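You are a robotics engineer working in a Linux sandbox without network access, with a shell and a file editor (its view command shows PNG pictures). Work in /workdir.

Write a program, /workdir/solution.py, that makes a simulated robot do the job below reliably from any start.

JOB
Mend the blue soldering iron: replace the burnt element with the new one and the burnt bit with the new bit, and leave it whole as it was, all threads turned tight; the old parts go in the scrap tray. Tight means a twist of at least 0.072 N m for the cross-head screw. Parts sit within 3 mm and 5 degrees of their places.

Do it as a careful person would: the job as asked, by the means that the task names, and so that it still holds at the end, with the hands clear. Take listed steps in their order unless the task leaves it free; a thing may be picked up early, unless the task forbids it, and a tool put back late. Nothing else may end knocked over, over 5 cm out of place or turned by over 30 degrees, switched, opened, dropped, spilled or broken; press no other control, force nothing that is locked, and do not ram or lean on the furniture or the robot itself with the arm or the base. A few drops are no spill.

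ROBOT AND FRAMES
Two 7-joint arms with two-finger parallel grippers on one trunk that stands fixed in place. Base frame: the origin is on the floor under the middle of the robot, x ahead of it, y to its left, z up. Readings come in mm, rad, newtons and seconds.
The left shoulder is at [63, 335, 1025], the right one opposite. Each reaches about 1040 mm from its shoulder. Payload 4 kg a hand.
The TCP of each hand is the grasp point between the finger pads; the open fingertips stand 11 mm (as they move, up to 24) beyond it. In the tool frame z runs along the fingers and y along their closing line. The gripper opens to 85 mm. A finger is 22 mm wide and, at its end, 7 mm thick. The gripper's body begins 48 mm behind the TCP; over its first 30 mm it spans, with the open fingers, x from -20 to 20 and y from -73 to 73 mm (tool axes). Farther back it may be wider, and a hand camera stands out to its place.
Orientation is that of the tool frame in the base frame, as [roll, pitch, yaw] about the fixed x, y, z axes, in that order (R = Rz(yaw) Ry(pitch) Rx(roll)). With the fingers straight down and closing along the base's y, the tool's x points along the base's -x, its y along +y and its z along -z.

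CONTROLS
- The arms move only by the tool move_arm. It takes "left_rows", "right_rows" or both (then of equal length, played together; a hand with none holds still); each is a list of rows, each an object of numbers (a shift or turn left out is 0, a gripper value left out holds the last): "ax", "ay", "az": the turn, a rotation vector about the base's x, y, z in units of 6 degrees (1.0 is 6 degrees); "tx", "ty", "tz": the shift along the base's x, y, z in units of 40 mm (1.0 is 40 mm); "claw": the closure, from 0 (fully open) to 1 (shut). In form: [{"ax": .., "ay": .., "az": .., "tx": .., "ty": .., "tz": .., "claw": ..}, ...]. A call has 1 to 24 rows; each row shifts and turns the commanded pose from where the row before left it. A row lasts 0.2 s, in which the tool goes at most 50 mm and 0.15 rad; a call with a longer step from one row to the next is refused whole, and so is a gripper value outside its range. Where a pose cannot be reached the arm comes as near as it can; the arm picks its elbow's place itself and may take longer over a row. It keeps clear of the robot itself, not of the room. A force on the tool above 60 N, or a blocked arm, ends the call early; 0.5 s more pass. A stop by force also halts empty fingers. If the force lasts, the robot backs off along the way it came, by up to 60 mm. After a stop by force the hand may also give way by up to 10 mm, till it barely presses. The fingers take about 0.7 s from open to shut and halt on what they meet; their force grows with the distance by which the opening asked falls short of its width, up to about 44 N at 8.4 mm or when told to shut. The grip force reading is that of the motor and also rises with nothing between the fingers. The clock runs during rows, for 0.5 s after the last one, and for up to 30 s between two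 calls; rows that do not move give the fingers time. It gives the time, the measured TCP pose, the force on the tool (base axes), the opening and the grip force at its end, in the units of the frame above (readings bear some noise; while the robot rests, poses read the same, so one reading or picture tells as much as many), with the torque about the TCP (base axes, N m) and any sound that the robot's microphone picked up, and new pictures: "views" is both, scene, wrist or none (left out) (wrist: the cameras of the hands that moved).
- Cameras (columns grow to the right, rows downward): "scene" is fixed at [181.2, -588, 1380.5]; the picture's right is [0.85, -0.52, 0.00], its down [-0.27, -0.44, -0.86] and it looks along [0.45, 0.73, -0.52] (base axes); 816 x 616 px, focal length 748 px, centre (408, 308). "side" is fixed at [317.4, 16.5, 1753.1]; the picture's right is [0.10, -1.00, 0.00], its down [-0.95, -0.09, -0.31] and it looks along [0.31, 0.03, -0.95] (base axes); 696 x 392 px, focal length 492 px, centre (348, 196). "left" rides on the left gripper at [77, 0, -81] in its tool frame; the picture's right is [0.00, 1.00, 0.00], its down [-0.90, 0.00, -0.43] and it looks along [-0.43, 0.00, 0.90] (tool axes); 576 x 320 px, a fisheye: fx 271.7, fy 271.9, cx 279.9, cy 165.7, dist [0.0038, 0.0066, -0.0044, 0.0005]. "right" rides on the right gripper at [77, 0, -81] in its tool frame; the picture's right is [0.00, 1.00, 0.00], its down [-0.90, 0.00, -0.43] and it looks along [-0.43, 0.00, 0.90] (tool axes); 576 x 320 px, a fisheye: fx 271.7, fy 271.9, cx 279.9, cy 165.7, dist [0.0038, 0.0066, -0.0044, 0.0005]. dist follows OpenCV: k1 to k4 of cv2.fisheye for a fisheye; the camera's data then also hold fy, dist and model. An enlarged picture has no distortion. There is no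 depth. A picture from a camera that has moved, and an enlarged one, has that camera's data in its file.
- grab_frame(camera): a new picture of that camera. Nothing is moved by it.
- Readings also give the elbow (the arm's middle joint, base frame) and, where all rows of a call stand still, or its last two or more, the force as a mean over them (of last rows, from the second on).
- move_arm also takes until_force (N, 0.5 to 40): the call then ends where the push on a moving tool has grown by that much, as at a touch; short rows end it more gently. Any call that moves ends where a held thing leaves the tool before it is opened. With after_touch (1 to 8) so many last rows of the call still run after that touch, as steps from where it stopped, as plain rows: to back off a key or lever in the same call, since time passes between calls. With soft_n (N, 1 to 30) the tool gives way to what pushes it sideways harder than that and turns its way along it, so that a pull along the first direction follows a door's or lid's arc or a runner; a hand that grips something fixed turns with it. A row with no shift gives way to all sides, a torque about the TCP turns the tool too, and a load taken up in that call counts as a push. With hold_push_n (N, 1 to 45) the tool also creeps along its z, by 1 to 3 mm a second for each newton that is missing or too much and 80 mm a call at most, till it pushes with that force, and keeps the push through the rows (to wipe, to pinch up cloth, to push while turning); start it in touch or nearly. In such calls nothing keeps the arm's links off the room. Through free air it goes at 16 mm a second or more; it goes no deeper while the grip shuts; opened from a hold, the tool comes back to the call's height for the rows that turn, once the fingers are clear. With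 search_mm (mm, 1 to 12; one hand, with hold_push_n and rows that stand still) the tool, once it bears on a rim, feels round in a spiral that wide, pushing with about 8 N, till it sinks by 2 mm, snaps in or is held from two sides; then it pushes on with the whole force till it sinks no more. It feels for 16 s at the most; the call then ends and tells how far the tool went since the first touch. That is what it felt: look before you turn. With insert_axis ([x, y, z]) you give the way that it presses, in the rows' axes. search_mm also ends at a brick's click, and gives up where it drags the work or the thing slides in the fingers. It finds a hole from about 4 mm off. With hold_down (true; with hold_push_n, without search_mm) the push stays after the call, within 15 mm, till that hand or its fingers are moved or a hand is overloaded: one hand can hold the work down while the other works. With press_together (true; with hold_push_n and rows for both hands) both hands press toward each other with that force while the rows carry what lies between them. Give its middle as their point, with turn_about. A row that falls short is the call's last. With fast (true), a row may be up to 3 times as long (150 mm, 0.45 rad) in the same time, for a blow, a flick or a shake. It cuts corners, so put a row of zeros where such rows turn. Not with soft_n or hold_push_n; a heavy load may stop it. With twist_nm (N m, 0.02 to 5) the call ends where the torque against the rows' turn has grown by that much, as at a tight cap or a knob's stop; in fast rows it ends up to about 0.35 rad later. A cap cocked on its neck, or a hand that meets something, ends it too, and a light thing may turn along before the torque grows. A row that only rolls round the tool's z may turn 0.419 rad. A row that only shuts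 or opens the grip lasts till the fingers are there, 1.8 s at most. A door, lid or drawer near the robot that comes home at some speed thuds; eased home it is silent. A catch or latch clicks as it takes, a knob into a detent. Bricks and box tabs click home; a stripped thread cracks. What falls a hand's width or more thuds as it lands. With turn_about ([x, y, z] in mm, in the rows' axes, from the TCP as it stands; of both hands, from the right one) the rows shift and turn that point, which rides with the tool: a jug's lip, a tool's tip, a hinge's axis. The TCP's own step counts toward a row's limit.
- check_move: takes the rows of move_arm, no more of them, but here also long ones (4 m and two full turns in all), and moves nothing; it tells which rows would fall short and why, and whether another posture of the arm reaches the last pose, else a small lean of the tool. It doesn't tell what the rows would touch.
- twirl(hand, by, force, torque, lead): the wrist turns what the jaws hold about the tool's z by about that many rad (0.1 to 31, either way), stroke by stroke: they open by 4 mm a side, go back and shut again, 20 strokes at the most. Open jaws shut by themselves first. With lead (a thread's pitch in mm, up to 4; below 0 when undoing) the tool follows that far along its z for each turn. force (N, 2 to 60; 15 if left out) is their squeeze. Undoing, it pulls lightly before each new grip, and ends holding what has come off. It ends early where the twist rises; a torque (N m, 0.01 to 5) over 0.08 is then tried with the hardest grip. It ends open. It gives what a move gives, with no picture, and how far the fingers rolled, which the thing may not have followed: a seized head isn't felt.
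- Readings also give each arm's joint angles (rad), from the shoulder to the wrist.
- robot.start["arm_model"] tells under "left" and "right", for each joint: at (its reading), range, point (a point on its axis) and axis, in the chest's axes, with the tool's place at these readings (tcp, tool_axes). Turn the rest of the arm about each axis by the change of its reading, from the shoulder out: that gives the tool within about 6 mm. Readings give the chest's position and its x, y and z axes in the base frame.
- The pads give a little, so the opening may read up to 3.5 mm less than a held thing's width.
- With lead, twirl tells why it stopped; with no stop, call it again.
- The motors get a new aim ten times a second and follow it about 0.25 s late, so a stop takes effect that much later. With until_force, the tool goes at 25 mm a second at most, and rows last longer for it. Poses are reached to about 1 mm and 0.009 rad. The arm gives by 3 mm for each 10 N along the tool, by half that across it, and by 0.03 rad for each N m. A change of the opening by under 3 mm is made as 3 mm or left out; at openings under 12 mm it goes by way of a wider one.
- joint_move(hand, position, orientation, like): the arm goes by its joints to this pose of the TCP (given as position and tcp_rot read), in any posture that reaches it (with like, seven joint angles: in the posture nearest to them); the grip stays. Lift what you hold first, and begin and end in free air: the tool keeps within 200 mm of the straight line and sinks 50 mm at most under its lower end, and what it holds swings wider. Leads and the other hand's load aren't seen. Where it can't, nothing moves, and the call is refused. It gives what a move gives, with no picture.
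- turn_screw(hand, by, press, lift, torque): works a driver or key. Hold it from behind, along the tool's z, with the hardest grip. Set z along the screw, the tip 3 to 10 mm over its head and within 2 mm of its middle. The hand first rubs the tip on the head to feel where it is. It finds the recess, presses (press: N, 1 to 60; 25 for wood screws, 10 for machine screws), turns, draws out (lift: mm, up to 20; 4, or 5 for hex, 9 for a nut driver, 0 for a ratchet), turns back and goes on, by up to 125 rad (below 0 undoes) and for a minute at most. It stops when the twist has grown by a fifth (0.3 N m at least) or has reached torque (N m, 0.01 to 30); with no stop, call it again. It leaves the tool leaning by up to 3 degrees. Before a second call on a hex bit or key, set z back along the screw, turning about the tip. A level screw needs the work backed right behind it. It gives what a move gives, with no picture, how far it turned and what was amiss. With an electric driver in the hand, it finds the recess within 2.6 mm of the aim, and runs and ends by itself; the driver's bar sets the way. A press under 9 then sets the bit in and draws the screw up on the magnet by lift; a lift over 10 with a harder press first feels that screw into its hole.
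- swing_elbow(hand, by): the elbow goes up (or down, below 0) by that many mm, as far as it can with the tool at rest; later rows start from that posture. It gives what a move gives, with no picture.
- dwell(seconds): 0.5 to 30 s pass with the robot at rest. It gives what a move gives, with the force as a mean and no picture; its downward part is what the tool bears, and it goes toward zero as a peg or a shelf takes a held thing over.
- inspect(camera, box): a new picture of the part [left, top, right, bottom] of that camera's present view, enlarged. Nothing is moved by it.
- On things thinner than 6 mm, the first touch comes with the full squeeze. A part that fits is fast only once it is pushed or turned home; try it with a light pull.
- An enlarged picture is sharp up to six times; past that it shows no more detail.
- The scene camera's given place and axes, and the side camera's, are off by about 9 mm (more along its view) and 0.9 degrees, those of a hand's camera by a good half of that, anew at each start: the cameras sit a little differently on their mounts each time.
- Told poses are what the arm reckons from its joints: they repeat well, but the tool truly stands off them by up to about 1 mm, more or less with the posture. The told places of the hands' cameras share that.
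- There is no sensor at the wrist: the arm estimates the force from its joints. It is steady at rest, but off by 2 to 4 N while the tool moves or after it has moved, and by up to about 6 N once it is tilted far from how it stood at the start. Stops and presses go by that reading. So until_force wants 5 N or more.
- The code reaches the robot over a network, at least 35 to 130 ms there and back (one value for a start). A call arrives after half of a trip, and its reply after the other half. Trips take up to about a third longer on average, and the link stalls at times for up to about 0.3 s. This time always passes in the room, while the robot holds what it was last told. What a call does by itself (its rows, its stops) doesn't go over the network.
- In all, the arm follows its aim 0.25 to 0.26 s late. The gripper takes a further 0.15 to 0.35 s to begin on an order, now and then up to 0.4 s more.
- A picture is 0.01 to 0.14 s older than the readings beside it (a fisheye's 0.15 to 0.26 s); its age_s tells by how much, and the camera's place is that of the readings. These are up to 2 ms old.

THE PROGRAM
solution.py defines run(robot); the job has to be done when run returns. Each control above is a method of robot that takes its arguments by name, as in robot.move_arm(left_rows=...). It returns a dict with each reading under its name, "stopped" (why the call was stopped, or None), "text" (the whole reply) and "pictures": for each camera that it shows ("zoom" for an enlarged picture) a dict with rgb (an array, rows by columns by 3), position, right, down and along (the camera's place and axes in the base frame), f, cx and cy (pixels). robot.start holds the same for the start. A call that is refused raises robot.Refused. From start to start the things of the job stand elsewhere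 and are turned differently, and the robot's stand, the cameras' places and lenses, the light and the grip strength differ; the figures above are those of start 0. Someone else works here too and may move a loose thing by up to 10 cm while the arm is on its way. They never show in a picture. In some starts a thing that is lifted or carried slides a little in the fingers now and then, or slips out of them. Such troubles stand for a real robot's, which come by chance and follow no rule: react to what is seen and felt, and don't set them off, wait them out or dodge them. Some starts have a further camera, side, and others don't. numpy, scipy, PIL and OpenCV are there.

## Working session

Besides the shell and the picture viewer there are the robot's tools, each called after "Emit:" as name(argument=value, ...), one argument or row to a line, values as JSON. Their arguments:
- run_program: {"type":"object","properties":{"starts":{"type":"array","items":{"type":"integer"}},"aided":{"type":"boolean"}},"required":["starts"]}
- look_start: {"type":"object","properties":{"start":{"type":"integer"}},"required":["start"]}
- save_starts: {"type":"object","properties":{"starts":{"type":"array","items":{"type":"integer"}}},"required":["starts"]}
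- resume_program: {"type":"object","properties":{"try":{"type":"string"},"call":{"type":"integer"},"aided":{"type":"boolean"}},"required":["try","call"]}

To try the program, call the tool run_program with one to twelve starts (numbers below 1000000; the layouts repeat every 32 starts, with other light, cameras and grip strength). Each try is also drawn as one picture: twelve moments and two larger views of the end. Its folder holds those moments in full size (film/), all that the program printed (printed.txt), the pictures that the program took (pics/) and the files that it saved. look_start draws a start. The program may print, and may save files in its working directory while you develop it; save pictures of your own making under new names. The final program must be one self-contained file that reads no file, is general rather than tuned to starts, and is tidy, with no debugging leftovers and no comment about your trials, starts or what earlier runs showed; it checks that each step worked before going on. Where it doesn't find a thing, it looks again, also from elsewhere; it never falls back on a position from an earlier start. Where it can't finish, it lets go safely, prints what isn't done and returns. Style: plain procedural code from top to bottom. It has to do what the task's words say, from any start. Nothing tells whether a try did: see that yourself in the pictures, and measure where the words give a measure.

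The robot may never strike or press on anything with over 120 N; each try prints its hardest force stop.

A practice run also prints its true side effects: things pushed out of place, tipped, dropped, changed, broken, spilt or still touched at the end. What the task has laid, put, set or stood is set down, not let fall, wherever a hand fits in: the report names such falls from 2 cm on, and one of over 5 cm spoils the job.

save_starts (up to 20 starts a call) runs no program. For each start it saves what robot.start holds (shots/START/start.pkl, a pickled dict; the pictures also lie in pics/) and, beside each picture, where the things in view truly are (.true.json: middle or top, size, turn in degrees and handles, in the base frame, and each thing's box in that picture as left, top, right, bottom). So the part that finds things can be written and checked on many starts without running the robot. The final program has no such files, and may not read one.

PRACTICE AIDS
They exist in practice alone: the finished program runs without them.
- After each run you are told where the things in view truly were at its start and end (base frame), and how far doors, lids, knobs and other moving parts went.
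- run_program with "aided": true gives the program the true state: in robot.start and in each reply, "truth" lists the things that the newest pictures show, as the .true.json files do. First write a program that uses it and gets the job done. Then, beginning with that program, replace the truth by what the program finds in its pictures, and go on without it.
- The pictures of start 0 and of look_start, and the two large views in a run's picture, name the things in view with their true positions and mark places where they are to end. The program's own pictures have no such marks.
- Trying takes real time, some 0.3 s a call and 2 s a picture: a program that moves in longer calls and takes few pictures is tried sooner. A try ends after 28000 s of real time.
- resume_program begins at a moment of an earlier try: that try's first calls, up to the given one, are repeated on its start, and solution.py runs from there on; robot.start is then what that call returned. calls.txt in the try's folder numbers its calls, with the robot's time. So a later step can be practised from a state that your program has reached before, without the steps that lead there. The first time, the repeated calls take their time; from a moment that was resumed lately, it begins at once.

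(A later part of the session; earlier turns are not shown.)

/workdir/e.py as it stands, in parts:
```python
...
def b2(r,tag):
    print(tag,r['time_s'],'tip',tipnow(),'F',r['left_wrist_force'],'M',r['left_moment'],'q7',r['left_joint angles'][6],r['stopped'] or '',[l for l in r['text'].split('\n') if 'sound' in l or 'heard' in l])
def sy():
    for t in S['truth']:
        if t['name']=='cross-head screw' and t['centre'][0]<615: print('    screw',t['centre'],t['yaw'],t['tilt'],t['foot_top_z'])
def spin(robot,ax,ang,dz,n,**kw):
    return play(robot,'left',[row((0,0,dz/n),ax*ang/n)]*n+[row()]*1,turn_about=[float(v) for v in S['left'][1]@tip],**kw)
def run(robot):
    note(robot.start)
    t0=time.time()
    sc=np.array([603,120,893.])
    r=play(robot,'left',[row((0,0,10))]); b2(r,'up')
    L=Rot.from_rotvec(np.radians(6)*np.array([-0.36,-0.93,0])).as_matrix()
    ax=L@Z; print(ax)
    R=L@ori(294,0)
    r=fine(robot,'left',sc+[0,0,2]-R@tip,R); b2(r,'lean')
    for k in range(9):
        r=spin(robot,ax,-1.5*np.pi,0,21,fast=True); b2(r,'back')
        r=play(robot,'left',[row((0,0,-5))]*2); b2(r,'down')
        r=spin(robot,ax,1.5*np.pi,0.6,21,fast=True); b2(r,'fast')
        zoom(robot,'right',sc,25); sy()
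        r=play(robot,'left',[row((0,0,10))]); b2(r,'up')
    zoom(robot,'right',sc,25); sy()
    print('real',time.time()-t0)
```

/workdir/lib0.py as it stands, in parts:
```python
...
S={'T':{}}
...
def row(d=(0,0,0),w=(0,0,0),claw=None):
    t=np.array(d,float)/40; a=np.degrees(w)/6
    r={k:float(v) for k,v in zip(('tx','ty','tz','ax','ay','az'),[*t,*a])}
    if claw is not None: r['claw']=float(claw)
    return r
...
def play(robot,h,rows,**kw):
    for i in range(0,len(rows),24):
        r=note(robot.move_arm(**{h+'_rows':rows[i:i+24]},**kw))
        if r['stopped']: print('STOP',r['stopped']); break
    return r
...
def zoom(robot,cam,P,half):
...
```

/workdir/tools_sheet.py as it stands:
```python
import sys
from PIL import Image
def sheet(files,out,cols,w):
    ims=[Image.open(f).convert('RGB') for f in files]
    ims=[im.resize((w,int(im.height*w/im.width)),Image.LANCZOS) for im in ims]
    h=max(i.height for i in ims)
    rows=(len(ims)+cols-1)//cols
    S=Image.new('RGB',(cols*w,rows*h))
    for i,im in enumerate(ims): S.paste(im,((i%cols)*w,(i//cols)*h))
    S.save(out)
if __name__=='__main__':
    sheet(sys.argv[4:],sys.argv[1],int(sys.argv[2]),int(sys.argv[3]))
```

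Emit:
resume_program(
  try="runs/009_start0",
  call=81,
  aided=true,
)

```text
start 0: the program ran to its end; ended at 251 s after 49 calls; force stops 0; side effects: bay screwdriver is still touched; picture: runs/011_start0/film.png
truly, at the start (base frame, mm): new element middle [552.0, 212.0, 789.0], turned 19.0 degrees; new bit middle [655.0, 275.0, 777.0], turned -89.0 degrees; cross-head screw middle [636.0, 101.0, 882.0], turned -90.0 degrees; cross-head screw middle [603.0, 120.0, 882.0], turned -90.0 degrees; burnt element middle [625.0, 120.0, 918.0], turned -90.0 degrees; burnt bit middle [625.0, 120.0, 977.0], turned -90.0 degrees; iron scrap top [656.0, -192.0, 744.0], turned -108.0 degrees
truly, at the end (base frame, mm): new element middle [552.0, 212.0, 789.0], turned 19.0 degrees; new bit middle [655.0, 275.0, 777.0], turned -89.0 degrees; cross-head screw middle [636.0, 101.0, 882.0], turned -90.0 degrees; cross-head screw middle [636.0, 139.0, 882.0], turned -90.0 degrees; cross-head screw middle [603.0, 120.0, 884.0], turned -158.0 degrees; burnt element middle [625.0, 120.0, 918.0], turned -90.0 degrees; burnt bit middle [623.0, -165.0, 748.0], turned -74.0 degrees; iron scrap top [656.0, -191.0, 744.0], turned -108.0 degrees; cross screwdriver middle [591.0, 131.0, 992.0], turned -9.0 degrees; screw block middle [726.0, -1.0, 751.0], turned -124.0 degrees; scrap tray middle [656.0, -191.0, 752.0], turned -108.0 degrees; spares block middle [654.0, 320.0, 751.0], turned -89.0 degrees; white mains cord middle [792.0, 292.0, 745.0]; leaflet middle [965.0, 31.0, 873.0], turned -96.0 degrees
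16, 0.13] q7 2.164  []
fast 186.8 tip [602.52 120.97 894.38] F [-4.3, 0.9, 13.1] M [0.08, 0.05, -0.04] q7 -2.117  []
    screw [603.0, 120.0, 884.0] -159.0 0 [875.0, 894.0]
up 187.8 tip [602.58 121.15 894.46] F [-0.4, -0.9, -1.3] M [-0.09, -0.19, 0.07] q7 -2.119  []
back 193.0 tip [602.81 120.73 895.63] F [-1.4, -0.2, -0.2] M [-0.05, -0.04, -0.06] q7 2.175  []
down 194.1 tip [602.27 119.95 893.93] F [-5.1, 1.2, 13.2] M [-0.25, 0.13, 0.14] q7 2.169  []
fast 199.3 tip [602.71 120.68 894.4 ] F [-3.1, 0.9, 14.5] M [-0.09, 0.27, -0.19] q7 -2.107  []
    screw [603.0, 120.0, 884.0] -158.0 0 [875.0, 894.0]
up 200.3 tip [602.74 120.88 894.35] F [0.3, 1.7, -1.3] M [-0.62, -0.07, -0.29] q7 -2.11  []
back 205.6 tip [601.94 120.45 894.1 ] F [-1.3, -0.5, -0.7] M [-0.44, -0.26, 0.09] q7 2.185  []
down 206.6 tip [601.87 120.05 893.68] F [-5.4, 0.5, 12.7] M [-0.12, 0.06, 0.05] q7 2.18  []
fast 211.9 tip [602.71 120.72 894.5 ] F [-3.5, 0.4, 14.3] M [-0.25, 0.28, -0.08] q7 -2.101  []
    screw [603.0, 120.0, 884.0] -159.0 0 [875.0, 894.0]
up 212.9 tip [602.52 120.59 894.48] F [-0.6, -1.2, -1.1] M [-0.53, -0.1, -0.07] q7 -2.101  []
back 218.1 tip [602.06 120.43 893.78] F [-0.6, -0.3, -1.1] M [-0.17, -0.52, 0.07] q7 2.15  []
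down 219.1 tip [602.04 120.32 893.88] F [-3.2, 1.7, 13.0] M [-0.23, -0.08, 0.09] q7 2.143  []
fast 224.4 tip [602.36 121.03 894.27] F [-2.4, -0.6, 13.0] M [0.15, 0.18, 0.07] q7 -2.135  []
    screw [603.0, 120.0, 884.0] -158.0 0 [875.0, 894.0]
up 225.4 tip [602.76 121.11 894.46] F [0.5, -1.1, 0.3] M [-0.16, 0.13, 0.08] q7 -2.14  []
back 230.6 tip [601.91 120.06 893.86] F [-1.0, -1.7, -1.3] M [-0.29, 0.06, -0.23] q7 2.164  []
down 231.7 tip [601.92 120.13 893.68] F [-2.6, -0.1, 13.2] M [-0.23, 0.34, -0.08] q7 2.159  []
fast 236.9 tip [602.8  121.17 894.52] F [-5.1, 1.5, 12.4] M [-0.26, 0.22, -0.05] q7 -2.117  []
    screw [603.0, 120.0, 884.0] -159.0 0 [875.0, 894.0]
up 237.9 tip [603.07 120.97 894.36] F [-1.5, 0.6, -1.4] M [-0.22, -0.06, -0.05] q7 -2.121  []
back 243.1 tip [601.87 120.31 894.37] F [-2.2, -2.2, -1.0] M [-0.13, 0.07, -0.06] q7 2.164  []
down 244.1 tip [601.76 120.53 893.56] F [-5.2, -1.1, 13.0] M [0.05, 0.39, 0.2] q7 2.159  []
fast 249.4 tip [602.75 121.56 894.2 ] F [-5.0, 0.4, 14.3] M [-0.08, 0.3, 0.02] q7 -2.115  []
    screw [603.0, 120.0, 884.0] -158.0 0 [875.0, 894.0]
up 250.3 tip [602.77 121.14 894.27] F [-1.8, 0.0, 0.1] M [0.01, 0.01, -0.04] q7 -2.121  []
    screw [603.0, 120.0, 884.0] -158.0 0 [875.0, 894.0]
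real 210.3345332145691
```

```bash
cd /workdir; d=$(ls -d runs/* | tail -1); head -30 $d/printed.txt; python3 tools_sheet.py tmp/a.png 5 320 $(ls $d/pics/*zoom.png | tail -10)
```

```text
up 134.5 tip [603.52 122.06 899.49] F [-0.7, -0.8, -1.7] M [-0.09, -0.22, 0.03] q7 -2.049  []
[-0.1   0.04  0.99]
lean 137.0 tip [603.32 120.49 895.86] F [0.3, 1.6, 3.9] M [0.05, -0.24, 0.26] q7 -2.005  []
back 142.2 tip [602.48 120.82 894.25] F [-1.6, 1.2, 0.2] M [-0.02, 0.54, 0.17] q7 2.169  []
down 143.3 tip [603.49 120.96 894.29] F [-4.1, 2.3, 14.4] M [0.1, 0.68, 0.19] q7 2.168  []
fast 148.5 tip [602.12 121.73 894.19] F [-3.2, 1.6, 12.3] M [-0.1, 0.31, 0.02] q7 -2.098  []
    screw [603.0, 120.0, 884.0] -159.0 0 [875.0, 894.0]
up 149.5 tip [602.14 121.56 894.46] F [-0.9, 0.4, -1.9] M [0.19, 0.12, 0.06] q7 -2.107  []
back 154.7 tip [601.49 119.6  893.74] F [-0.8, -4.6, 1.9] M [-0.18, 0.25, -0.11] q7 2.192  []
down 155.8 tip [602.19 120.08 893.81] F [-3.5, -2.6, 15.7] M [-0.03, 0.42, -0.15] q7 2.196  []
fast 161.0 tip [602.78 120.41 894.52] F [-4.5, -0.8, 14.7] M [-0.03, 0.17, -0.15] q7 -2.084  []
    screw [603.0, 120.0, 884.0] -159.0 0 [875.0, 894.0]
up 162.0 tip [602.7  120.62 894.65] F [-2.1, -1.5, -0.3] M [-0.19, -0.13, -0.22] q7 -2.093  []
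back 167.3 tip [602.33 120.   893.79] F [-2.2, 1.0, 1.3] M [-0.44, 0.08, -0.05] q7 2.162  []
down 168.3 tip [602.24 120.22 893.86] F [-4.3, 2.3, 14.5] M [-0.34, 0.27, -0.06] q7 2.157  []
fast 173.6 tip [602.63 120.73 894.49] F [-3.7, -0.1, 14.7] M [0.01, 0.42, 0.05] q7 -2.114  []
    screw [603.0, 120.0, 884.0] -159.0 0 [875.0, 894.0]
up 174.5 tip [602.5  120.72 894.45] F [-0.6, -1.4, 1.3] M [-0.2, 0.23, 0.08] q7 -2.115  []
back 180.5 tip [601.86 120.14 893.73] F [0.2, -1.6, -1.0] M [-0.01, 0.03, 0.06] q7 2.166  []
down 181.6 tip [601.82 120.2  893.83] F [-3.0, -0.4, 12.4] M [0.05, 0.16, 0.13] q7 2.164  []
fast 186.8 tip [602.52 120.97 894.38] F [-4.3, 0.9, 13.1] M [0.08, 0.05, -0.04] q7 -2.117  []
    screw [603.0, 120.0, 884.0] -159.0 0 [875.0, 894.0]
up 187.8 tip [602.58 121.15 894.46] F [-0.4, -0.9, -1.3] M [-0.09, -0.19, 0.07] q7 -2.119  []
back 193.0 tip [602.81 120.73 895.63] F [-1.4, -0.2, -0.2] M [-0.05, -0.04, -0.06] q7 2.175  []
down 194.1 tip [602.27 119.95 893.93] F [-5.1, 1.2, 13.2] M [-0.25, 0.13, 0.14] q7 2.169  []
fast 199.3 tip [602.71 120.68 894.4 ] F [-3.1, 0.9, 14.5] M [-0.09, 0.27, -0.19] q7 -2.107  []
    screw [603.0, 120.0, 884.0] -158.0 0 [875.0, 894.0]
up 200.3 tip [602.74 120.88 894.35] F [0.3, 1.7, -1.3] M [-0.62, -0.07, -0.29] q7 -2.11  []
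back 205.6 tip [601.94 120.45 894.1 ] F [-1.3, -0.5, -0.7] M [-0.44, -0.26, 0.09] q7 2.185  []
down 206.6 tip [601.87 120.05 893.68] F [-5.4, 0.5, 12.7] M [-0.12, 0.06, 0.05] q7 2.18  []
```

View /workdir/tmp/a.png

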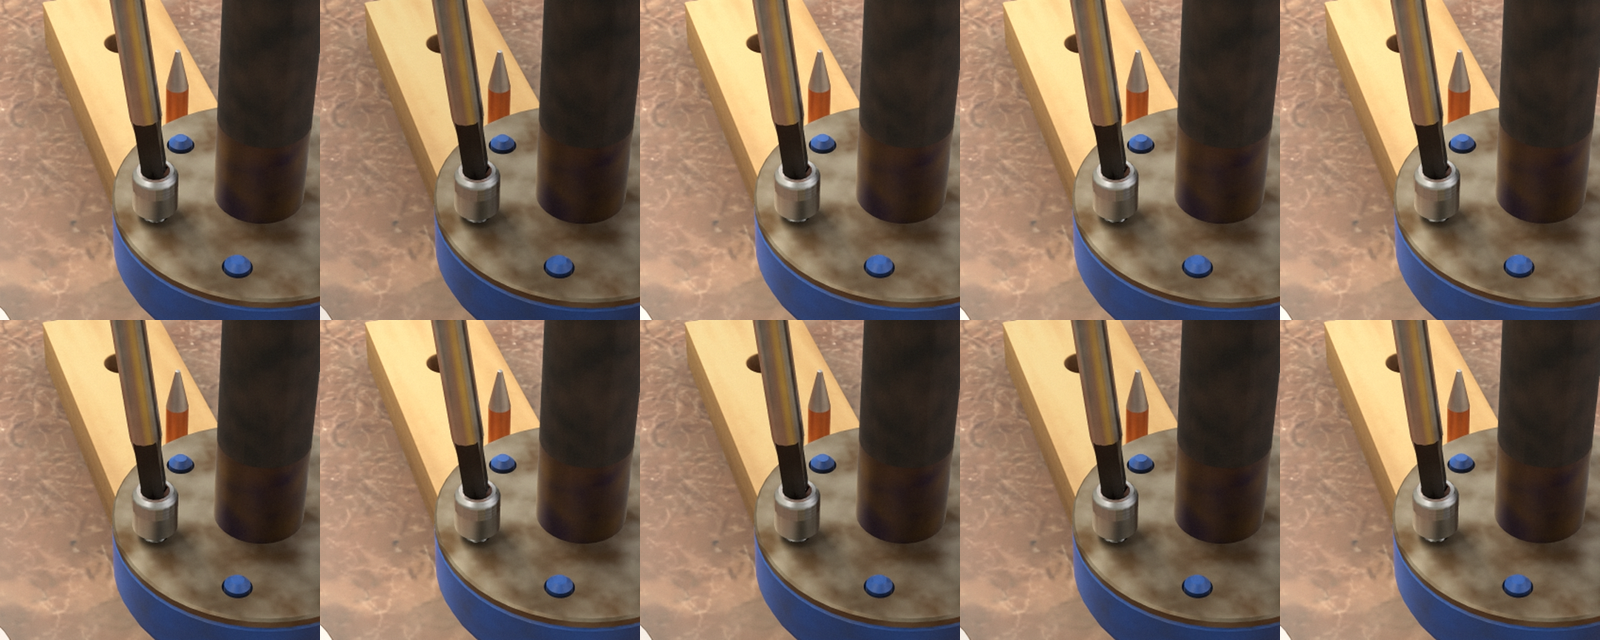

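```bash
cd /workdir; python3 - <<'E'
s=open('e.py').read()
i=s.index('    r=play(robot,\'left\',[row((0,0,10))]); b2(r,\'up\')')
s=s[:i]+'''    L=Rot.from_rotvec(np.radians(6)*np.array([-0.36,-0.93,0])).as_matrix()
    ax=L@Z
    r=play(robot,'left',[row((0,0,5))]); b2(r,'up')
    for k in range(9):
        r=spin(robot,ax,-1.5*np.pi,0,21,fast=True); b2(r,'back')
        r=play(robot,'left',[row((0,0,-4))]*3); b2(r,'down')
        r=spin(robot,ax,1.5*np.pi,0.6,21,fast=True); b2(r,'fast')
        zoom(robot,'right',sc,25); sy()
        r=play(robot,'left',[row((0,0,12))]); b2(r,'up')
    zoom(robot,'right',sc,25); sy()
    print('real',time.time()-t0)
'''
open('e.py','w').write(s)
E
cat lib0.py e.py > solution.py; sed -n 86,92p runs/011_start0/calls.txt
```

```text
86 143.3 s move_arm
87 148.5 s move_arm
88 148.7 s inspect
89 149.5 s move_arm
90 154.7 s move_arm
91 155.8 s move_arm
92 161.0 s move_arm
```

Emit:
resume_program(
  try="runs/011_start0",
  call=89,
  aided=true,
)

```text
start 0: the program ran to its end; ended at 266 s after 47 calls; force stops 0; side effects: bay screwdriver is still touched; picture: runs/012_start0/film.png
truly, at the start (base frame, mm): new element middle [552.0, 212.0, 789.0], turned 19.0 degrees; new bit middle [655.0, 275.0, 777.0], turned -89.0 degrees; cross-head screw middle [636.0, 101.0, 882.0], turned -90.0 degrees; cross-head screw middle [603.0, 120.0, 882.0], turned -90.0 degrees; burnt element middle [625.0, 120.0, 918.0], turned -90.0 degrees; burnt bit middle [625.0, 120.0, 977.0], turned -90.0 degrees; iron scrap top [656.0, -192.0, 744.0], turned -108.0 degrees
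truly, at the end (base frame, mm): new element middle [552.0, 212.0, 789.0], turned 19.0 degrees; new bit middle [655.0, 275.0, 777.0], turned -89.0 degrees; cross-head screw middle [636.0, 101.0, 882.0], turned -90.0 degrees; cross-head screw middle [636.0, 139.0, 882.0], turned -90.0 degrees; cross-head screw middle [603.0, 120.0, 887.0], turned -158.0 degrees; burnt element middle [625.0, 120.0, 918.0], turned -90.0 degrees; burnt bit middle [623.0, -165.0, 748.0], turned -74.0 degrees; cross screwdriver middle [594.0, 132.0, 1003.0], turned 8.0 degrees; screw block middle [726.0, -1.0, 751.0], turned -124.0 degrees; scrap tray middle [656.0, -191.0, 752.0], turned -108.0 degrees; spares block middle [654.0, 320.0, 751.0], turned -89.0 degrees; leaflet middle [965.0, 31.0, 873.0], turned -96.0 degrees; white mains cord middle [792.0, 292.0, 745.0]
] M [0.04, 0.25, 0.06] q7 2.178  []
fast 201.1 tip [604.88 118.84 891.42] F [-2.6, -2.1, 4.6] M [-0.19, 0.05, -0.07] q7 -2.094  []
    screw [603.0, 120.0, 886.0] -69.0 0 [876.0, 895.0]
up 202.1 tip [605.38 122.14 899.3 ] F [-0.7, 0.3, -1.3] M [-0.17, -0.34, 0.04] q7 -2.103  []
back 207.3 tip [605.57 120.55 899.38] F [-1.6, -0.3, -1.3] M [-0.21, -0.41, -0.06] q7 2.159  []
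down 208.6 tip [604.46 121.11 891.47] F [-3.3, 0.7, 6.1] M [0.19, -0.04, 0.2] q7 2.154  []
fast 213.8 tip [604.59 118.31 892.07] F [-2.8, -2.0, 5.4] M [-0.16, -0.29, -0.13] q7 -2.126  []
    screw [603.0, 120.0, 887.0] -159.0 0 [877.0, 896.0]
up 214.8 tip [604.81 121.08 899.99] F [-0.7, -1.1, -3.4] M [0.18, -0.33, 0.01] q7 -2.135  []
back 220.0 tip [604.54 121.04 899.8 ] F [-0.2, -0.3, -1.6] M [-0.24, -0.2, 0.03] q7 2.169  []
down 221.2 tip [604.88 121.32 892.04] F [-2.6, 0.6, 7.4] M [0.01, 0.0, 0.06] q7 2.164  []
fast 226.5 tip [605.04 118.85 892.14] F [-0.7, -0.7, 4.9] M [-0.5, 0.05, 0.0] q7 -2.117  []
    screw [603.0, 120.0, 887.0] 112.0 0 [877.0, 896.0]
up 227.5 tip [604.18 120.83 899.19] F [-0.7, -0.3, -1.2] M [-0.38, -0.39, 0.0] q7 -2.124  []
back 232.7 tip [604.4  121.41 899.85] F [-1.3, 1.4, -1.8] M [-0.46, -0.52, 0.15] q7 2.176  []
down 234.0 tip [604.91 120.97 892.21] F [-1.6, 1.7, 5.9] M [-0.21, -0.04, 0.09] q7 2.171  []
fast 239.2 tip [605.2  118.63 892.26] F [-2.5, -0.1, 5.6] M [-0.37, -0.32, 0.02] q7 -2.103  []
    screw [603.0, 120.0, 887.0] 21.0 0 [877.0, 896.0]
up 240.2 tip [604.8  121.01 899.45] F [-1.0, 0.4, -1.5] M [-0.37, -0.27, 0.0] q7 -2.112  []
back 245.5 tip [605.18 121.41 900.01] F [0.1, -0.4, -0.5] M [-0.24, -0.17, -0.15] q7 2.169  []
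down 246.7 tip [605.07 121.46 892.25] F [-1.2, -0.5, 6.9] M [0.2, -0.02, 0.13] q7 2.164  []
fast 251.9 tip [604.79 118.55 892.28] F [-2.3, -1.2, 7.5] M [-0.33, 0.21, 0.04] q7 -2.093  []
    screw [603.0, 120.0, 887.0] -68.0 0 [877.0, 896.0]
up 253.0 tip [605.13 123.36 899.66] F [-1.0, 0.5, -1.2] M [-0.19, -0.12, -0.01] q7 -2.101  []
back 258.3 tip [605.04 122.78 899.83] F [0.1, -1.9, -1.2] M [0.05, -0.11, 0.03] q7 2.15  []
down 259.5 tip [604.71 121.54 892.96] F [-1.6, -1.4, 7.3] M [-0.12, 0.0, 0.05] q7 2.159  []
fast 264.8 tip [604.95 118.79 892.06] F [-3.4, -2.2, 6.7] M [-0.32, 0.03, -0.01] q7 -2.133  []
    screw [603.0, 120.0, 887.0] -158.0 0 [877.0, 896.0]
up 265.7 tip [606.44 122.19 899.43] F [-0.9, -0.8, -0.5] M [-0.1, -0.18, -0.2] q7 -2.14  []
    screw [603.0, 120.0, 887.0] -158.0 0 [877.0, 896.0]
real 190.69875478744507
```

```bash
cd /workdir; d=$(ls -d runs/* | tail -1); head -18 $d/printed.txt; python3 tools_sheet.py tmp/a.png 5 320 $(ls $d/pics/*zoom.png | tail -10)
```

```text
up 151.1 tip [603.06 120.45 900.02] F [0.3, -1.1, -4.4] M [0.04, -0.17, 0.07] q7 -2.108  []
back 156.3 tip [604.26 121.82 899.26] F [-0.1, -0.6, -1.9] M [-0.01, -0.08, 0.04] q7 2.157  []
down 157.5 tip [604.87 121.48 897.3 ] F [-2.6, 0.8, 12.9] M [-0.09, -0.01, 0.14] q7 2.152  []
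fast 162.8 tip [603.87 126.12 887.  ] F [0.4, 2.7, -1.3] M [0.37, 0.4, -0.09] q7 -2.128  []
    screw [603.0, 120.0, 884.0] -153.0 0 [875.0, 894.0]
up 163.8 tip [605.07 122.87 899.24] F [0.5, 0.3, -1.3] M [-0.31, -0.03, 0.05] q7 -2.121  []
back 169.1 tip [605.09 123.36 900.08] F [0.0, -1.5, -0.3] M [0.08, 0.02, -0.03] q7 2.164  []
down 170.3 tip [604.49 121.38 889.59] F [-1.1, -1.4, 5.2] M [-0.08, 0.04, -0.07] q7 2.161  []
fast 175.6 tip [604.82 118.74 890.29] F [-2.7, -2.2, 3.0] M [-0.43, -0.12, -0.13] q7 -2.103  []
    screw [603.0, 120.0, 885.0] 111.0 0 [875.0, 894.0]
up 176.7 tip [606.64 122.5  900.32] F [-0.5, 0.1, -0.4] M [-0.05, -0.21, -0.15] q7 -2.117  []
back 181.9 tip [606.38 122.34 900.48] F [-1.1, -0.8, -2.9] M [-0.11, -0.35, 0.17] q7 2.182  []
down 183.2 tip [605.68 121.81 892.33] F [-3.7, 1.4, 4.6] M [-0.27, -0.08, 0.26] q7 2.175  []
fast 188.4 tip [604.5  118.64 891.04] F [-4.0, -2.9, 4.7] M [-0.13, -0.15, -0.03] q7 -2.101  []
    screw [603.0, 120.0, 885.0] 21.0 0 [876.0, 895.0]
up 189.4 tip [606.05 121.89 899.6 ] F [0.4, -0.4, -1.5] M [-0.24, -0.16, -0.06] q7 -2.114  []
back 194.6 tip [605.19 120.82 899.68] F [-0.2, -0.7, -1.4] M [-0.08, -0.12, 0.11] q7 2.183  []
down 195.8 tip [604.54 121.44 890.96] F [-1.2, 0.2, 4.0] M [0.04, 0.25, 0.06] q7 2.178  []
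```

View /workdir/tmp/a.png

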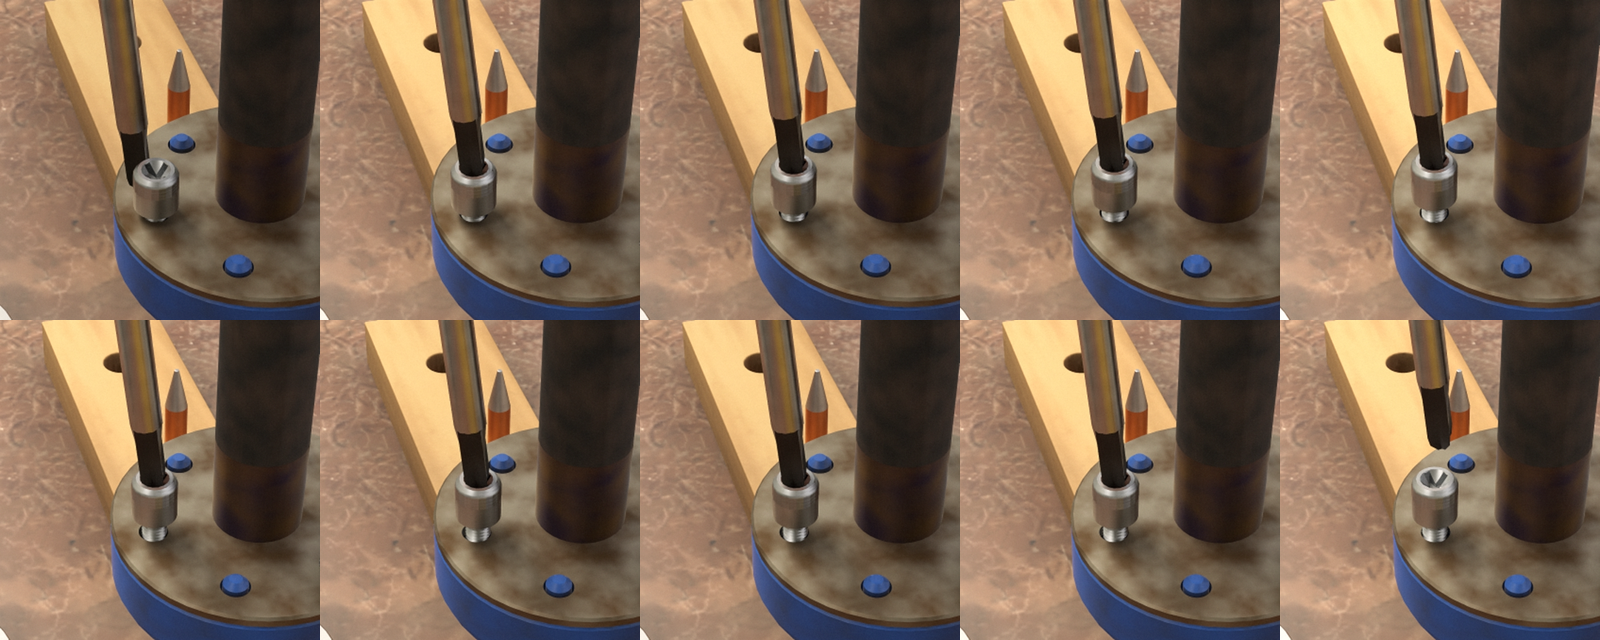

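```bash
cd /workdir; ls runs/010_start1; python3 - <<'E'
import pickle,numpy as np,cv2
np.set_printoptions(precision=4,suppress=True)
D=pickle.load(open('runs/010_start1/D.pkl','rb'))
ims=[]
for tag,st,pics,tr,ql,qr in D:
    p=list(pics.values())[0]; h=tag[1]
    P,R,w=st[h]
    print(tag,w,R.T@(p['position']-P),R.T@p['along'],R.T@p['right'],p['f'],p['cx'],p['cy'],p['rgb'].shape)
sel=[0,1,4,6,8,10,12,13]
ims=[cv2.resize(list(D[i][2].values())[0]['rgb'],(480,480),interpolation=cv2.INTER_AREA) for i in sel]
cv2.imwrite('tmp/a.png',np.vstack([np.hstack(ims[:4]),np.hstack(ims[4:])])[...,::-1])
E
```

```text
D.pkl
calls.txt
film
film.png
pics
printed.txt
solution.py
('survey', 'left') 85.2 [ 77.3504  -0.3433 -81.0566] [-0.4315  0.0001  0.9022] [-0.      1.     -0.0002] 373.4 287.6 294.2 (576, 576, 3)
('survey', 'right') 85.2 [ 76.3869   0.341  -81.8467] [-0.431  -0.0002  0.9024] [-0.0001  0.9999  0.0002] 373.4 287.6 294.2 (576, 576, 3)
('frame', 'left') 85.2 [ 77.3504  -0.3433 -81.0566] [-0.4315  0.0001  0.9022] [-0.      1.     -0.0002] 271.7 279.9 165.7 (320, 576, 3)
('frame', 'right') 85.2 [ 76.3869   0.341  -81.8467] [-0.431  -0.0002  0.9024] [-0.0001  0.9999  0.0002] 271.7 279.9 165.7 (320, 576, 3)
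('open', 'left') 85.2 [ 77.3504  -0.3433 -81.0566] [-0.4315  0.0001  0.9022] [-0.0001  1.     -0.0002] 410.3 287.5 129.0 (576, 576, 3)
('open', 'right') 85.2 [ 76.3869   0.341  -81.8467] [-0.431  -0.0002  0.9024] [-0.      1.      0.0002] 410.3 287.5 129.0 (576, 576, 3)
('shut', 'left') 9.2 [ 77.3142  -0.3137 -81.0454] [-0.4308  0.0011  0.9024] [ 0.0001  1.     -0.0013] 1441.8 287.1 -76.1 (576, 576, 3)
('shut', 'right') 8.8 [ 76.3152   0.0118 -81.7242] [-0.4297  0.0009  0.903 ] [ 0.0014  1.     -0.0004] 1441.8 287.1 -76.1 (576, 576, 3)
('survey', 'left') 85.2 [ 76.633   -0.3333 -80.9909] [-0.4307  0.0004  0.9025] [0.0014 1.     0.0001] 373.4 287.6 294.2 (576, 576, 3)
('survey', 'right') 85.2 [ 76.5823   0.6221 -81.7796] [-0.4304 -0.0003  0.9026] [0.0003 0.9999 0.0005] 373.4 287.6 294.2 (576, 576, 3)
('survey', 'left') 85.2 [ 76.5792  -0.4091 -80.6995] [-0.4303  0.0006  0.9027] [ 0.0012  1.     -0.    ] 373.4 287.6 294.2 (576, 576, 3)
('survey', 'right') 85.2 [ 77.1213  -0.3981 -82.0654] [-0.4309 -0.0014  0.9024] [0.0006 1.     0.0019] 373.4 287.6 294.2 (576, 576, 3)
('survey', 'left') 85.2 [ 76.0203   0.3026 -80.8476] [-0.4292  0.0005  0.9033] [0.0015 1.0001 0.0002] 373.4 287.6 294.2 (576, 576, 3)
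('survey', 'right') 85.2 [ 76.7617  -0.4245 -81.8071] [-0.4297 -0.0005  0.9029] [0.0003 1.     0.0007] 373.4 287.6 294.2 (576, 576, 3)
```

View /workdir/tmp/a.png

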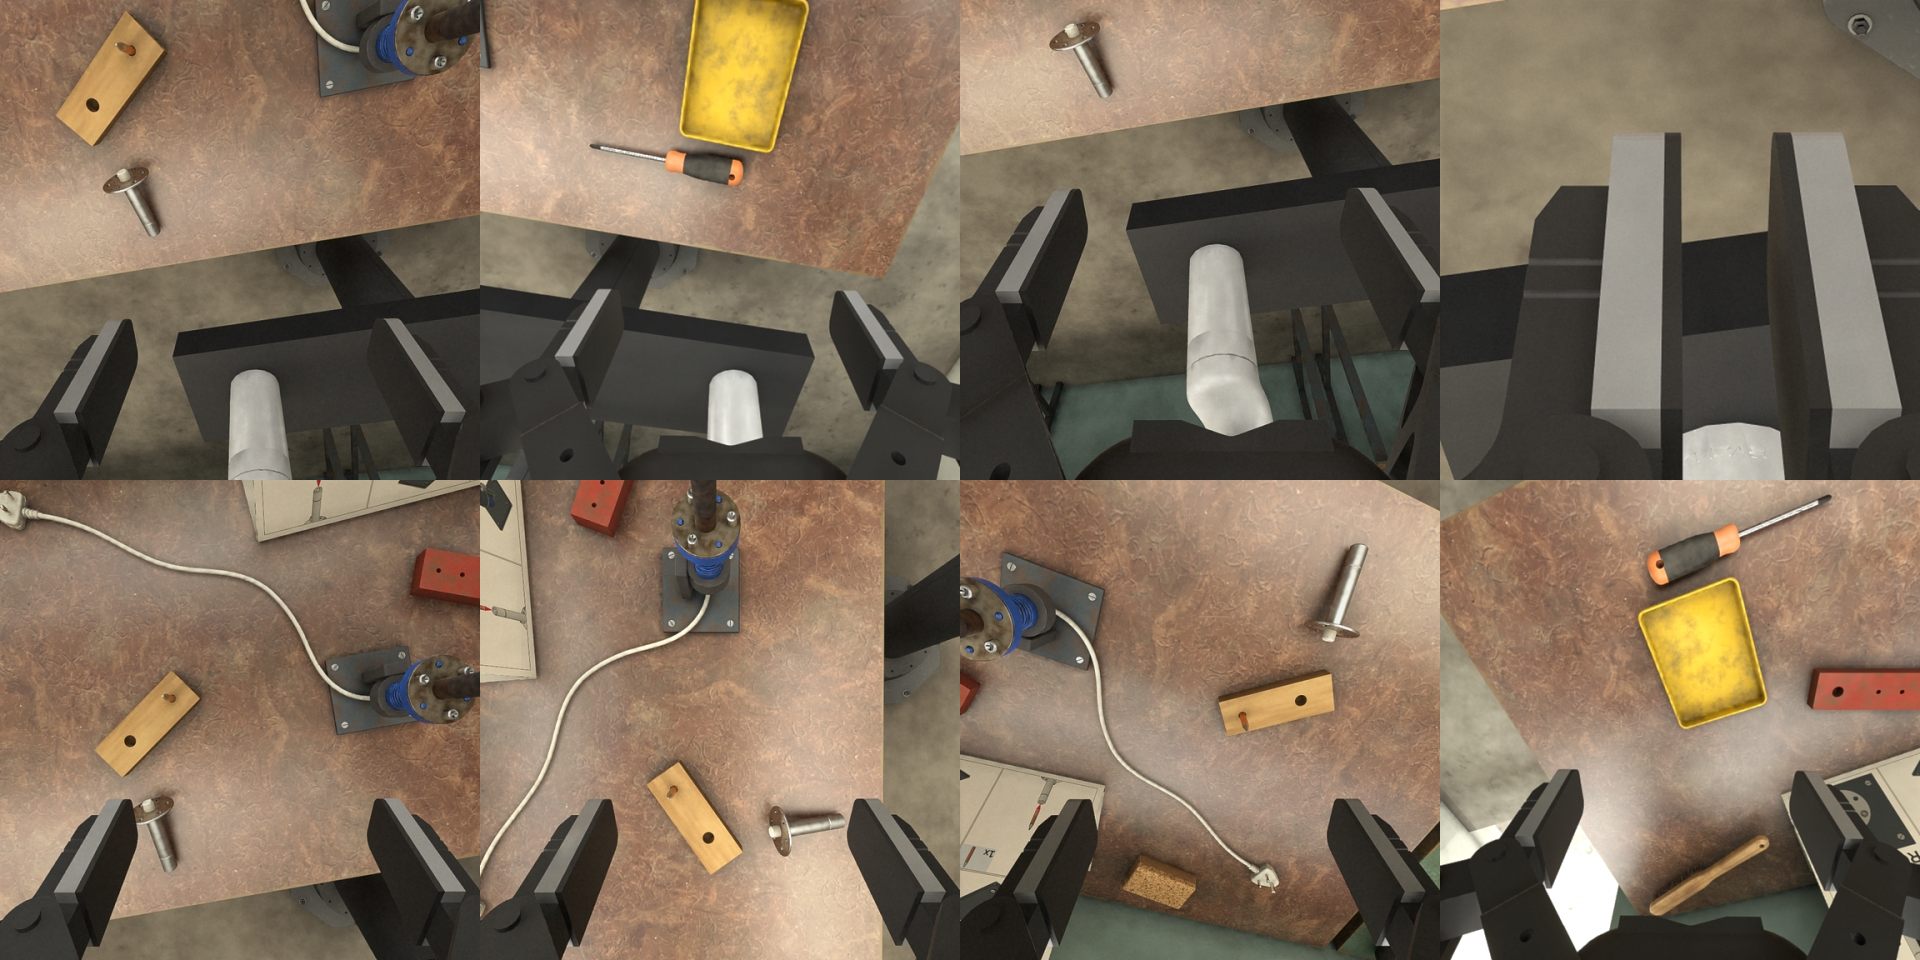

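```bash
cd /workdir; cat > cal0.py <<'E'
import pickle,numpy as np,cv2,sys,itertools,time
from scipy.optimize import least_squares
from scipy.spatial.transform import Rotation as Rot
np.set_printoptions(precision=2,suppress=True,linewidth=200)
CAM=np.array([77,0,-81.]); CR=np.array([[0,1,0],[-.9031,0,-.4293],[-.4293,0,.9031]]).T
def topview(p,C,A,x0,y0,n,s,z=740):
    K=np.array([[p['f'],0,p['cx']],[0,p['f'],p['cy']],[0,0,1]])
    H=K@A.T@np.array([[0,s,x0-C[0]],[s,0,y0-C[1]],[0,0,z-C[2]]])
    g=cv2.cvtColor(p['rgb'],cv2.COLOR_RGB2GRAY)
    im=cv2.warpPerspective(g,H,n,flags=cv2.INTER_LINEAR|cv2.WARP_INVERSE_MAP)
    m=np.zeros_like(g); m[4:330,4:-4]=255
    m=cv2.warpPerspective(m,H,n,flags=cv2.INTER_NEAREST|cv2.WARP_INVERSE_MAP)
    return im,m,H,K
def matches(V):
    F=[]
    sift=cv2.SIFT_create(3000,contrastThreshold=0.005)
    for p,P,R in V:
        A=np.array([p['right'],p['down'],p['along']]).T
        im,m,H,K=topview(p,p['position'],A,380,-650,(1300,500),1.0)
        kp,de=sift.detectAndCompute(im,m)
        xy=np.array([k.pt for k in kp])
        ray=np.c_[xy,np.ones(len(xy))]@(np.linalg.inv(K)@H).T
        F.append((xy,de,ray/ray[:,2:]))
    M=[]
    for i,j in itertools.combinations(range(len(V)),2):
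        mask=(np.linalg.norm(F[i][0][:,None]-F[j][0][None],axis=2)<40).astype(np.uint8)
        mm=cv2.BFMatcher().knnMatch(F[i][1],F[j][1],2,mask=mask)
        mm=[(m[0].queryIdx,m[0].trainIdx) for m in mm if len(m)==2 and m[0].distance<.7*m[1].distance]
        if len(mm)<15: continue
        a,b=np.array(mm).T
        H,ok=cv2.findHomography(F[i][0][a],F[j][0][b],cv2.RANSAC,1.0)
        ok=ok.ravel()>0
        if ok.sum()>=15: M.append((i,j,F[i][2][a[ok]],F[j][2][b[ok]]))
    return M
def solve(V,M,mode,free=0):
    def cams(x):
        out=[]
        for k,(p,P,R) in enumerate(V):
            if mode=='cam': C=p['position'];A=np.array([p['right'],p['down'],p['along']]).T; R=A@CR.T
            else: C=P+R@CAM;A=R@CR
            C=C+R@x[:3]
            if free: C=C+x[7+3*k:10+3*k]
            out.append((C,R@Rot.from_rotvec(np.radians(x[3:6])).as_matrix()@CR))
        return out
    def res(x):
        c=cams(x);r=[]
        def hit(k,ray):
            d=ray@c[k][1].T; return c[k][0][:2]+d[:,:2]*((x[6]-c[k][0][2])/d[:,2:])
        for i,j,a,b in M: r.append((hit(i,a)-hit(j,b)).ravel())
        if free: r.append(x[7:]*free)
        return np.concatenate(r)
    s=least_squares(res,np.r_[np.zeros(6),740,np.zeros(3*len(V) if free else 0)],loss='soft_l1',f_scale=.5)
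    return s.x,np.median(abs(s.fun))*1.48
if __name__=='__main__':
  for st in (1,5,8,17,20,27):
    D=pickle.load(open(f'runs/010_start{st}/D.pkl','rb'))
    for h in('left','right'):
        V=[(list(pics.values())[0],s[h][0],s[h][1]) for tag,s,pics,*_ in D if tag==('survey',h)]
        t=time.time();M=matches(V)
        print(st,h,[(i,j,len(a)) for i,j,a,b in M],round(time.time()-t,1))
        for mode in('cam','tcp'): print('   ',mode,*solve(V,M,mode))
        print('    free',*solve(V,M,'cam',1))
E
python3 cal0.py
```

```text
1 left [(0, 1, 263), (0, 2, 419), (0, 3, 499), (1, 2, 354), (1, 3, 248), (2, 3, 290)] 2.2
    cam [  1.97  -4.82   4.91  -0.15  -0.34   0.02 740.53] 0.26660378245970834
    tcp [  2.18  -4.52   4.88  -0.12  -0.45   0.07 739.21] 0.25845456393157007
    free [-55.68  -3.5  116.08  -0.14  -0.35   0.03 922.69  59.25  10.93 -17.06  -7.69  -0.14  -0.04  -0.63  -1.29   0.04   0.63   0.11   5.66] 0.05537827771851994
1 right [(0, 1, 496), (0, 2, 439), (0, 3, 1009), (1, 2, 553), (1, 3, 471), (2, 3, 330)] 1.8
    cam [  0.56  -1.81 -11.24   0.44  -0.05  -0.17 741.72] 0.2075534697301748
    tcp [  0.01  -1.88 -10.97   0.45  -0.05  -0.2  738.82] 0.26519549536895737
    free [-61.7    2.21 122.35   0.42  -0.02  -0.06 933.04  65.44 -10.55 -18.04  -5.77   0.16  -0.18  -0.57   0.98   0.18   0.56  -0.1    4.73] 0.0346576920515264
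5 left [(0, 1, 498), (0, 2, 583), (0, 3, 908), (1, 2, 754), (1, 3, 634), (2, 3, 513)] 2.0
    cam [ -4.09   1.37   2.9   -0.39  -0.01   0.37 743.88] 0.2096449500914059
    tcp [ -4.34   1.58   3.42  -0.43  -0.07   0.57 740.88] 0.1762877963673543
    free [-60.46  -2.32 121.1   -0.4    0.02   0.61 923.49  64.02  10.47 -18.35  -6.14  -0.15   0.13  -0.62  -1.12  -0.12   0.61   0.1    4.61] 0.03557851823065903
5 right [(0, 1, 284), (0, 2, 329), (0, 3, 707), (1, 2, 348), (1, 3, 291), (2, 3, 231)] 1.7
    cam [  0.96   3.14  -3.26   0.01   0.51  -0.36 742.1 ] 0.29255962640653593
    tcp [  1.     3.26  -4.05   0.03   0.48  -0.37 740.17] 0.22510059817723913
    free [-57.47   3.45 115.05   0.     0.53  -0.32 922.36  61.72 -10.91 -17.34  -6.48   0.13   0.44  -0.69   1.45  -0.44   0.68  -0.1    5.43] 0.051224837913694046
8 left [(0, 1, 249), (0, 2, 220), (0, 3, 334), (1, 2, 373), (1, 3, 317), (2, 3, 226)] 1.6
    cam [ -4.92   3.39   3.55   0.17  -0.41   0.19 738.94] 0.2674164710381967
    tcp [ -5.31   3.95   4.24   0.15  -0.47   0.42 740.78] 0.3102593683972384
    free [-59.93  -1.69 117.98   0.17  -0.38   0.13 917.54  62.31  10.68 -17.91  -5.15  -0.13  -0.02  -0.67  -1.34   0.03   0.66   0.1    3.94] 0.06126747361649791
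8 right [(0, 1, 520), (0, 2, 426), (0, 3, 975), (1, 2, 713), (1, 3, 563), (2, 3, 453)] 1.7
    cam [ -1.13  -1.52  -2.87   0.06  -0.07  -0.24 743.48] 0.1900423607902735
    tcp [ -1.11  -1.53  -3.57   0.11  -0.06  -0.48 735.95] 0.3119103155451711
    free [-62.37   2.04 124.49   0.07  -0.08  -0.33 937.74  66.2  -12.42 -19.52  -6.45   0.13  -0.11  -0.7    1.52   0.12   0.69  -0.1    4.93] 0.03433411861244906
17 left [(0, 1, 185), (0, 2, 243), (0, 3, 324), (1, 2, 295), (1, 3, 250), (2, 3, 220)] 1.5
    cam [ -0.48   3.29   2.81  -0.28   0.34  -0.34 737.56] 0.2660388661081282
    tcp [ -0.36   3.55   1.71  -0.28   0.27  -0.14 738.45] 0.3263612465950507
    free [-56.06  -1.07 113.32  -0.28   0.34  -0.33 914.4   59.79  11.12 -17.08  -6.63  -0.12  -0.45  -0.73  -2.24   0.46   0.73   0.11   4.43] 0.07410131550299866
17 right [(0, 1, 237), (0, 2, 316), (0, 3, 607), (1, 2, 347), (1, 3, 186), (2, 3, 204)] 1.6
    cam [  1.42   3.28  -3.9    0.02  -0.01  -0.37 739.3 ] 0.28164162430325745
    tcp [  1.09   3.11  -3.13   0.04  -0.09  -0.51 739.65] 0.2953098393661861
    free [-62.74   3.31 126.24   0.04  -0.02  -0.41 938.48  68.22 -11.82 -18.6   -6.77   0.14  -0.02  -0.66   1.37   0.03   0.65  -0.1    5.91] 0.051772332597379886
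20 left [(0, 1, 180), (0, 2, 219), (0, 3, 274), (1, 2, 253), (1, 3, 227), (2, 3, 203)] 1.5
    cam [ -5.58   2.13   3.61   0.58   0.4   -0.55 740.01] 0.2930142632954266
    tcp [ -5.6    2.4    3.43   0.6    0.31  -0.44 739.25] 0.2981622417765277
    free [-57.45  -1.8  114.31   0.58   0.38  -0.62 916.72  59.51   9.67 -17.43  -5.77  -0.15  -0.21  -0.58  -1.07   0.22   0.58   0.1    4.14] 0.07560071046456188
20 right [(0, 1, 399), (0, 2, 332), (0, 3, 915), (1, 2, 492), (1, 3, 356), (2, 3, 269)] 1.5
    cam [ -5.96   6.3    1.8    0.25  -0.07   0.19 739.17] 0.2256366088931179
    tcp [ -6.18   6.38   1.27   0.23  -0.12   0.3  737.28] 0.25845935410475646
    free [-63.22   3.72 126.71   0.24  -0.1    0.35 934.34  66.18 -10.28 -18.56  -8.35   0.15   0.16  -0.62   1.22  -0.15   0.62  -0.11   5.1 ] 0.04150825635763453
27 left [(0, 1, 407), (0, 2, 560), (0, 3, 684), (1, 2, 465), (1, 3, 405), (2, 3, 362)] 1.8
    cam [ -0.22  -1.43   6.26  -0.01   0.    -0.08 737.18] 0.2397226894583821
    tcp [ -1.14  -1.73   4.99  -0.03   0.02  -0.19 742.16] 0.25185846523642397
    free [-60.67  -2.6  124.91  -0.     0.04  -0.14 935.5   63.57  12.05 -18.93  -9.45  -0.14   0.29  -0.64  -1.36  -0.29   0.64   0.11   5.65] 0.03947631869242627
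27 right [(0, 1, 119), (0, 2, 124), (0, 3, 268), (1, 2, 193), (1, 3, 108), (2, 3, 123)] 1.8
    cam [  3.2   -1.36  -5.98  -0.15   0.13  -0.33 741.59] 0.3858887934126312
    tcp [  2.58  -1.4   -5.89  -0.18   0.08  -0.32 743.63] 0.38926884855567323
    free [-55.59   1.97 106.51  -0.2    0.16  -0.19 920.86  61.01  -9.62 -16.91  -3.1    0.1    0.56  -0.89   3.46  -0.55   0.84  -0.1    4.76] 0.09807154561697644
```

```bash
cd /workdir; cat > vis0.py <<'E'
import numpy as np,cv2
from scipy.spatial.transform import Rotation as Rot
np.set_printoptions(precision=2,suppress=True,linewidth=200)
UP=np.array([0,0,1.])
def project(v,P):
    c=(np.asarray(P,float)-v['C'])@v['A']
    return c[...,:2]/np.maximum(c[...,2:],1.0)*v['f']+v['c']
def sample(im,uv):
    s=uv.shape[:-1]
    m=uv.reshape(-1,2).astype(np.float32)
    n=len(m); pad=(-n)%1000
    m=np.vstack([m,np.zeros((pad,2),np.float32)]).reshape(-1,1000,2)
    o=cv2.remap(im,m,None,cv2.INTER_LINEAR,borderMode=cv2.BORDER_REPLICATE)
    return o.reshape((-1,)+im.shape[2:])[:n].reshape(s+im.shape[2:])
def line(a,b,n=15):
    return np.linspace(np.array(a,float),np.array(b,float),n)
def outline(v,curves):
    U=[project(v,c) for c,_ in curves]
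    T=np.vstack([np.gradient(u,axis=0) for u in U]); T/=np.linalg.norm(T,axis=1,keepdims=True)+1e-9
    return np.vstack(U),T[:,::-1]*[1,-1],np.concatenate([np.full(len(c),s) for c,s in curves])
def find_edges(v,U,N,sign,reach):
    s=np.arange(-reach-1,reach+1.01,.5); T=N[:,::-1]*[1,-1]
    pr=sum(sample(v['im'],U[:,None]+N[:,None]*s[None,:,None]+T[:,None]*k) for k in(-1.5,0,1.5))/3
    g=pr[:,2:]-pr[:,:-2]; s=s[1:-1]
    g=np.where(sign[:,None]==0,np.sqrt((g*g).mean(2)),np.maximum(g.mean(2)*sign[:,None],0))
    peak=(g[:,1:-1]>=g[:,2:])&(g[:,1:-1]>g[:,:-2])
    sc=np.sqrt(g[:,1:-1])*peak*np.exp(-.5*(s[1:-1]/(.7*reach))**2)
    k=sc.argmax(1)+1; i=np.arange(len(U)); a,b,c=g[i,k-1],g[i,k],g[i,k+1]
    off=s[k]+.5*np.clip(.5*(a-c)/np.minimum(a-2*b+c,-1e-6),-.5,.5)
    ins=(U>2).all(1)&(U<np.array(v['im'].shape[1::-1])-3).all(1)
    return off,np.clip(b/8,0,1)*(sc.max(1)>0)*ins
def fit(views,model,x0,sigma,reaches=(10,6,4,2.5,2)):
    x=np.array(x0,float); sigma=np.array(sigma,float); step=np.minimum(sigma,1)*.02
    for reach in reaches:
        J=[];O=[];W=[]
        for v in views:
            U,N,sg=outline(v,model(x,v)); off,w=find_edges(v,U,N,sg,reach)
            J.append(np.column_stack([((outline(v,model(x+d,v))[0]-U)*N).sum(1)/d.sum() for d in np.diag(step)])); O.append(off); W.append(w)
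        J,O,W=np.vstack(J),np.concatenate(O),np.concatenate(W); d=np.zeros(len(x))
        for k in np.geomspace(reach,max(.6,reach/5),8):
            w=W/(1+((O-J@d)/k)**2)**2
            d=np.linalg.solve(J.T@(J*w[:,None])+np.diag(1/sigma**2),J.T@(w*O)+(x0-x)/sigma**2)
        x=x+d
    return x,float(np.mean(W*(abs(O-J@d)<1)))
def draw(v,curves,col=(0,255,0),im=None):
    im=v['rgb'].copy() if im is None else im
    for c,_ in curves:
        for u in project(v,c):
            if abs(u).max()<5000: cv2.circle(im,tuple(np.round(u*16).astype(int)),10,col,-1,cv2.LINE_AA,4)
    return im
def sheet(ims,cols,w,out='tmp/a.png'):
    ims=[cv2.resize(i,(w,int(w*i.shape[0]/i.shape[1])),interpolation=cv2.INTER_AREA if w<i.shape[1] else cv2.INTER_CUBIC) for i in ims]
    h=max(i.shape[0] for i in ims); S=np.zeros((h*((len(ims)+cols-1)//cols),w*cols,3),np.uint8)
    for k,i in enumerate(ims): S[k//cols*h:k//cols*h+i.shape[0],k%cols*w:k%cols*w+w]=i
    cv2.imwrite(out,S[...,::-1])
E
cat > cal1.py <<'E'
from vis0 import *
import cal0,pickle
from cal0 import CAM,CR
def tipz(w): return 11+np.sqrt(57.5**2-(w/2-5.7)**2)-44
def mkview(p,x):
    return dict(rgb=p['rgb'],im=cv2.GaussianBlur(p['rgb'].astype(np.float32),(0,0),.8),C=CAM+x[:3],A=Rot.from_rotvec(np.radians(x[3:6])).as_matrix()@CR,f=p['f'],c=np.array([p['cx'],p['cy']]))
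items=[]
for st in (1,5,8,17,20,27):
    D=pickle.load(open(f'runs/010_start{st}/D.pkl','rb'))
    for h in('left','right'):
        V=[(list(pics.values())[0],s[h][0],s[h][1]) for tag,s,pics,*_ in D if tag==('survey',h)]
        x=cal0.solve(V,cal0.matches(V),'cam')[0]; x2=cal0.solve(V,cal0.matches(V),'tcp')[0]
        vs=[]
        for tag,s,pics,*_ in D:
            if tag in(('open',h),('shut',h)):
                v=mkview(list(pics.values())[0],x); v['w']=s[h][2]; vs.append(v)
        items.append((st,h,x,x2,vs))
pickle.dump(items,open('tmp/items.pkl','wb'))
ims=[]
for st,h,x,x2,vs in items[:4]:
    for v in vs:
        w=v['w'];t=tipz(w)
        cur=[(line((11,s*(w/2+y),t-37.5),(11,s*(w/2+y),t)),0) for s in(-1,1) for y in(0,1.5,7)]
        ims.append(draw(v,cur))
sheet(ims,4,480)
E
python3 cal1.py
```

```text
(no output)
```

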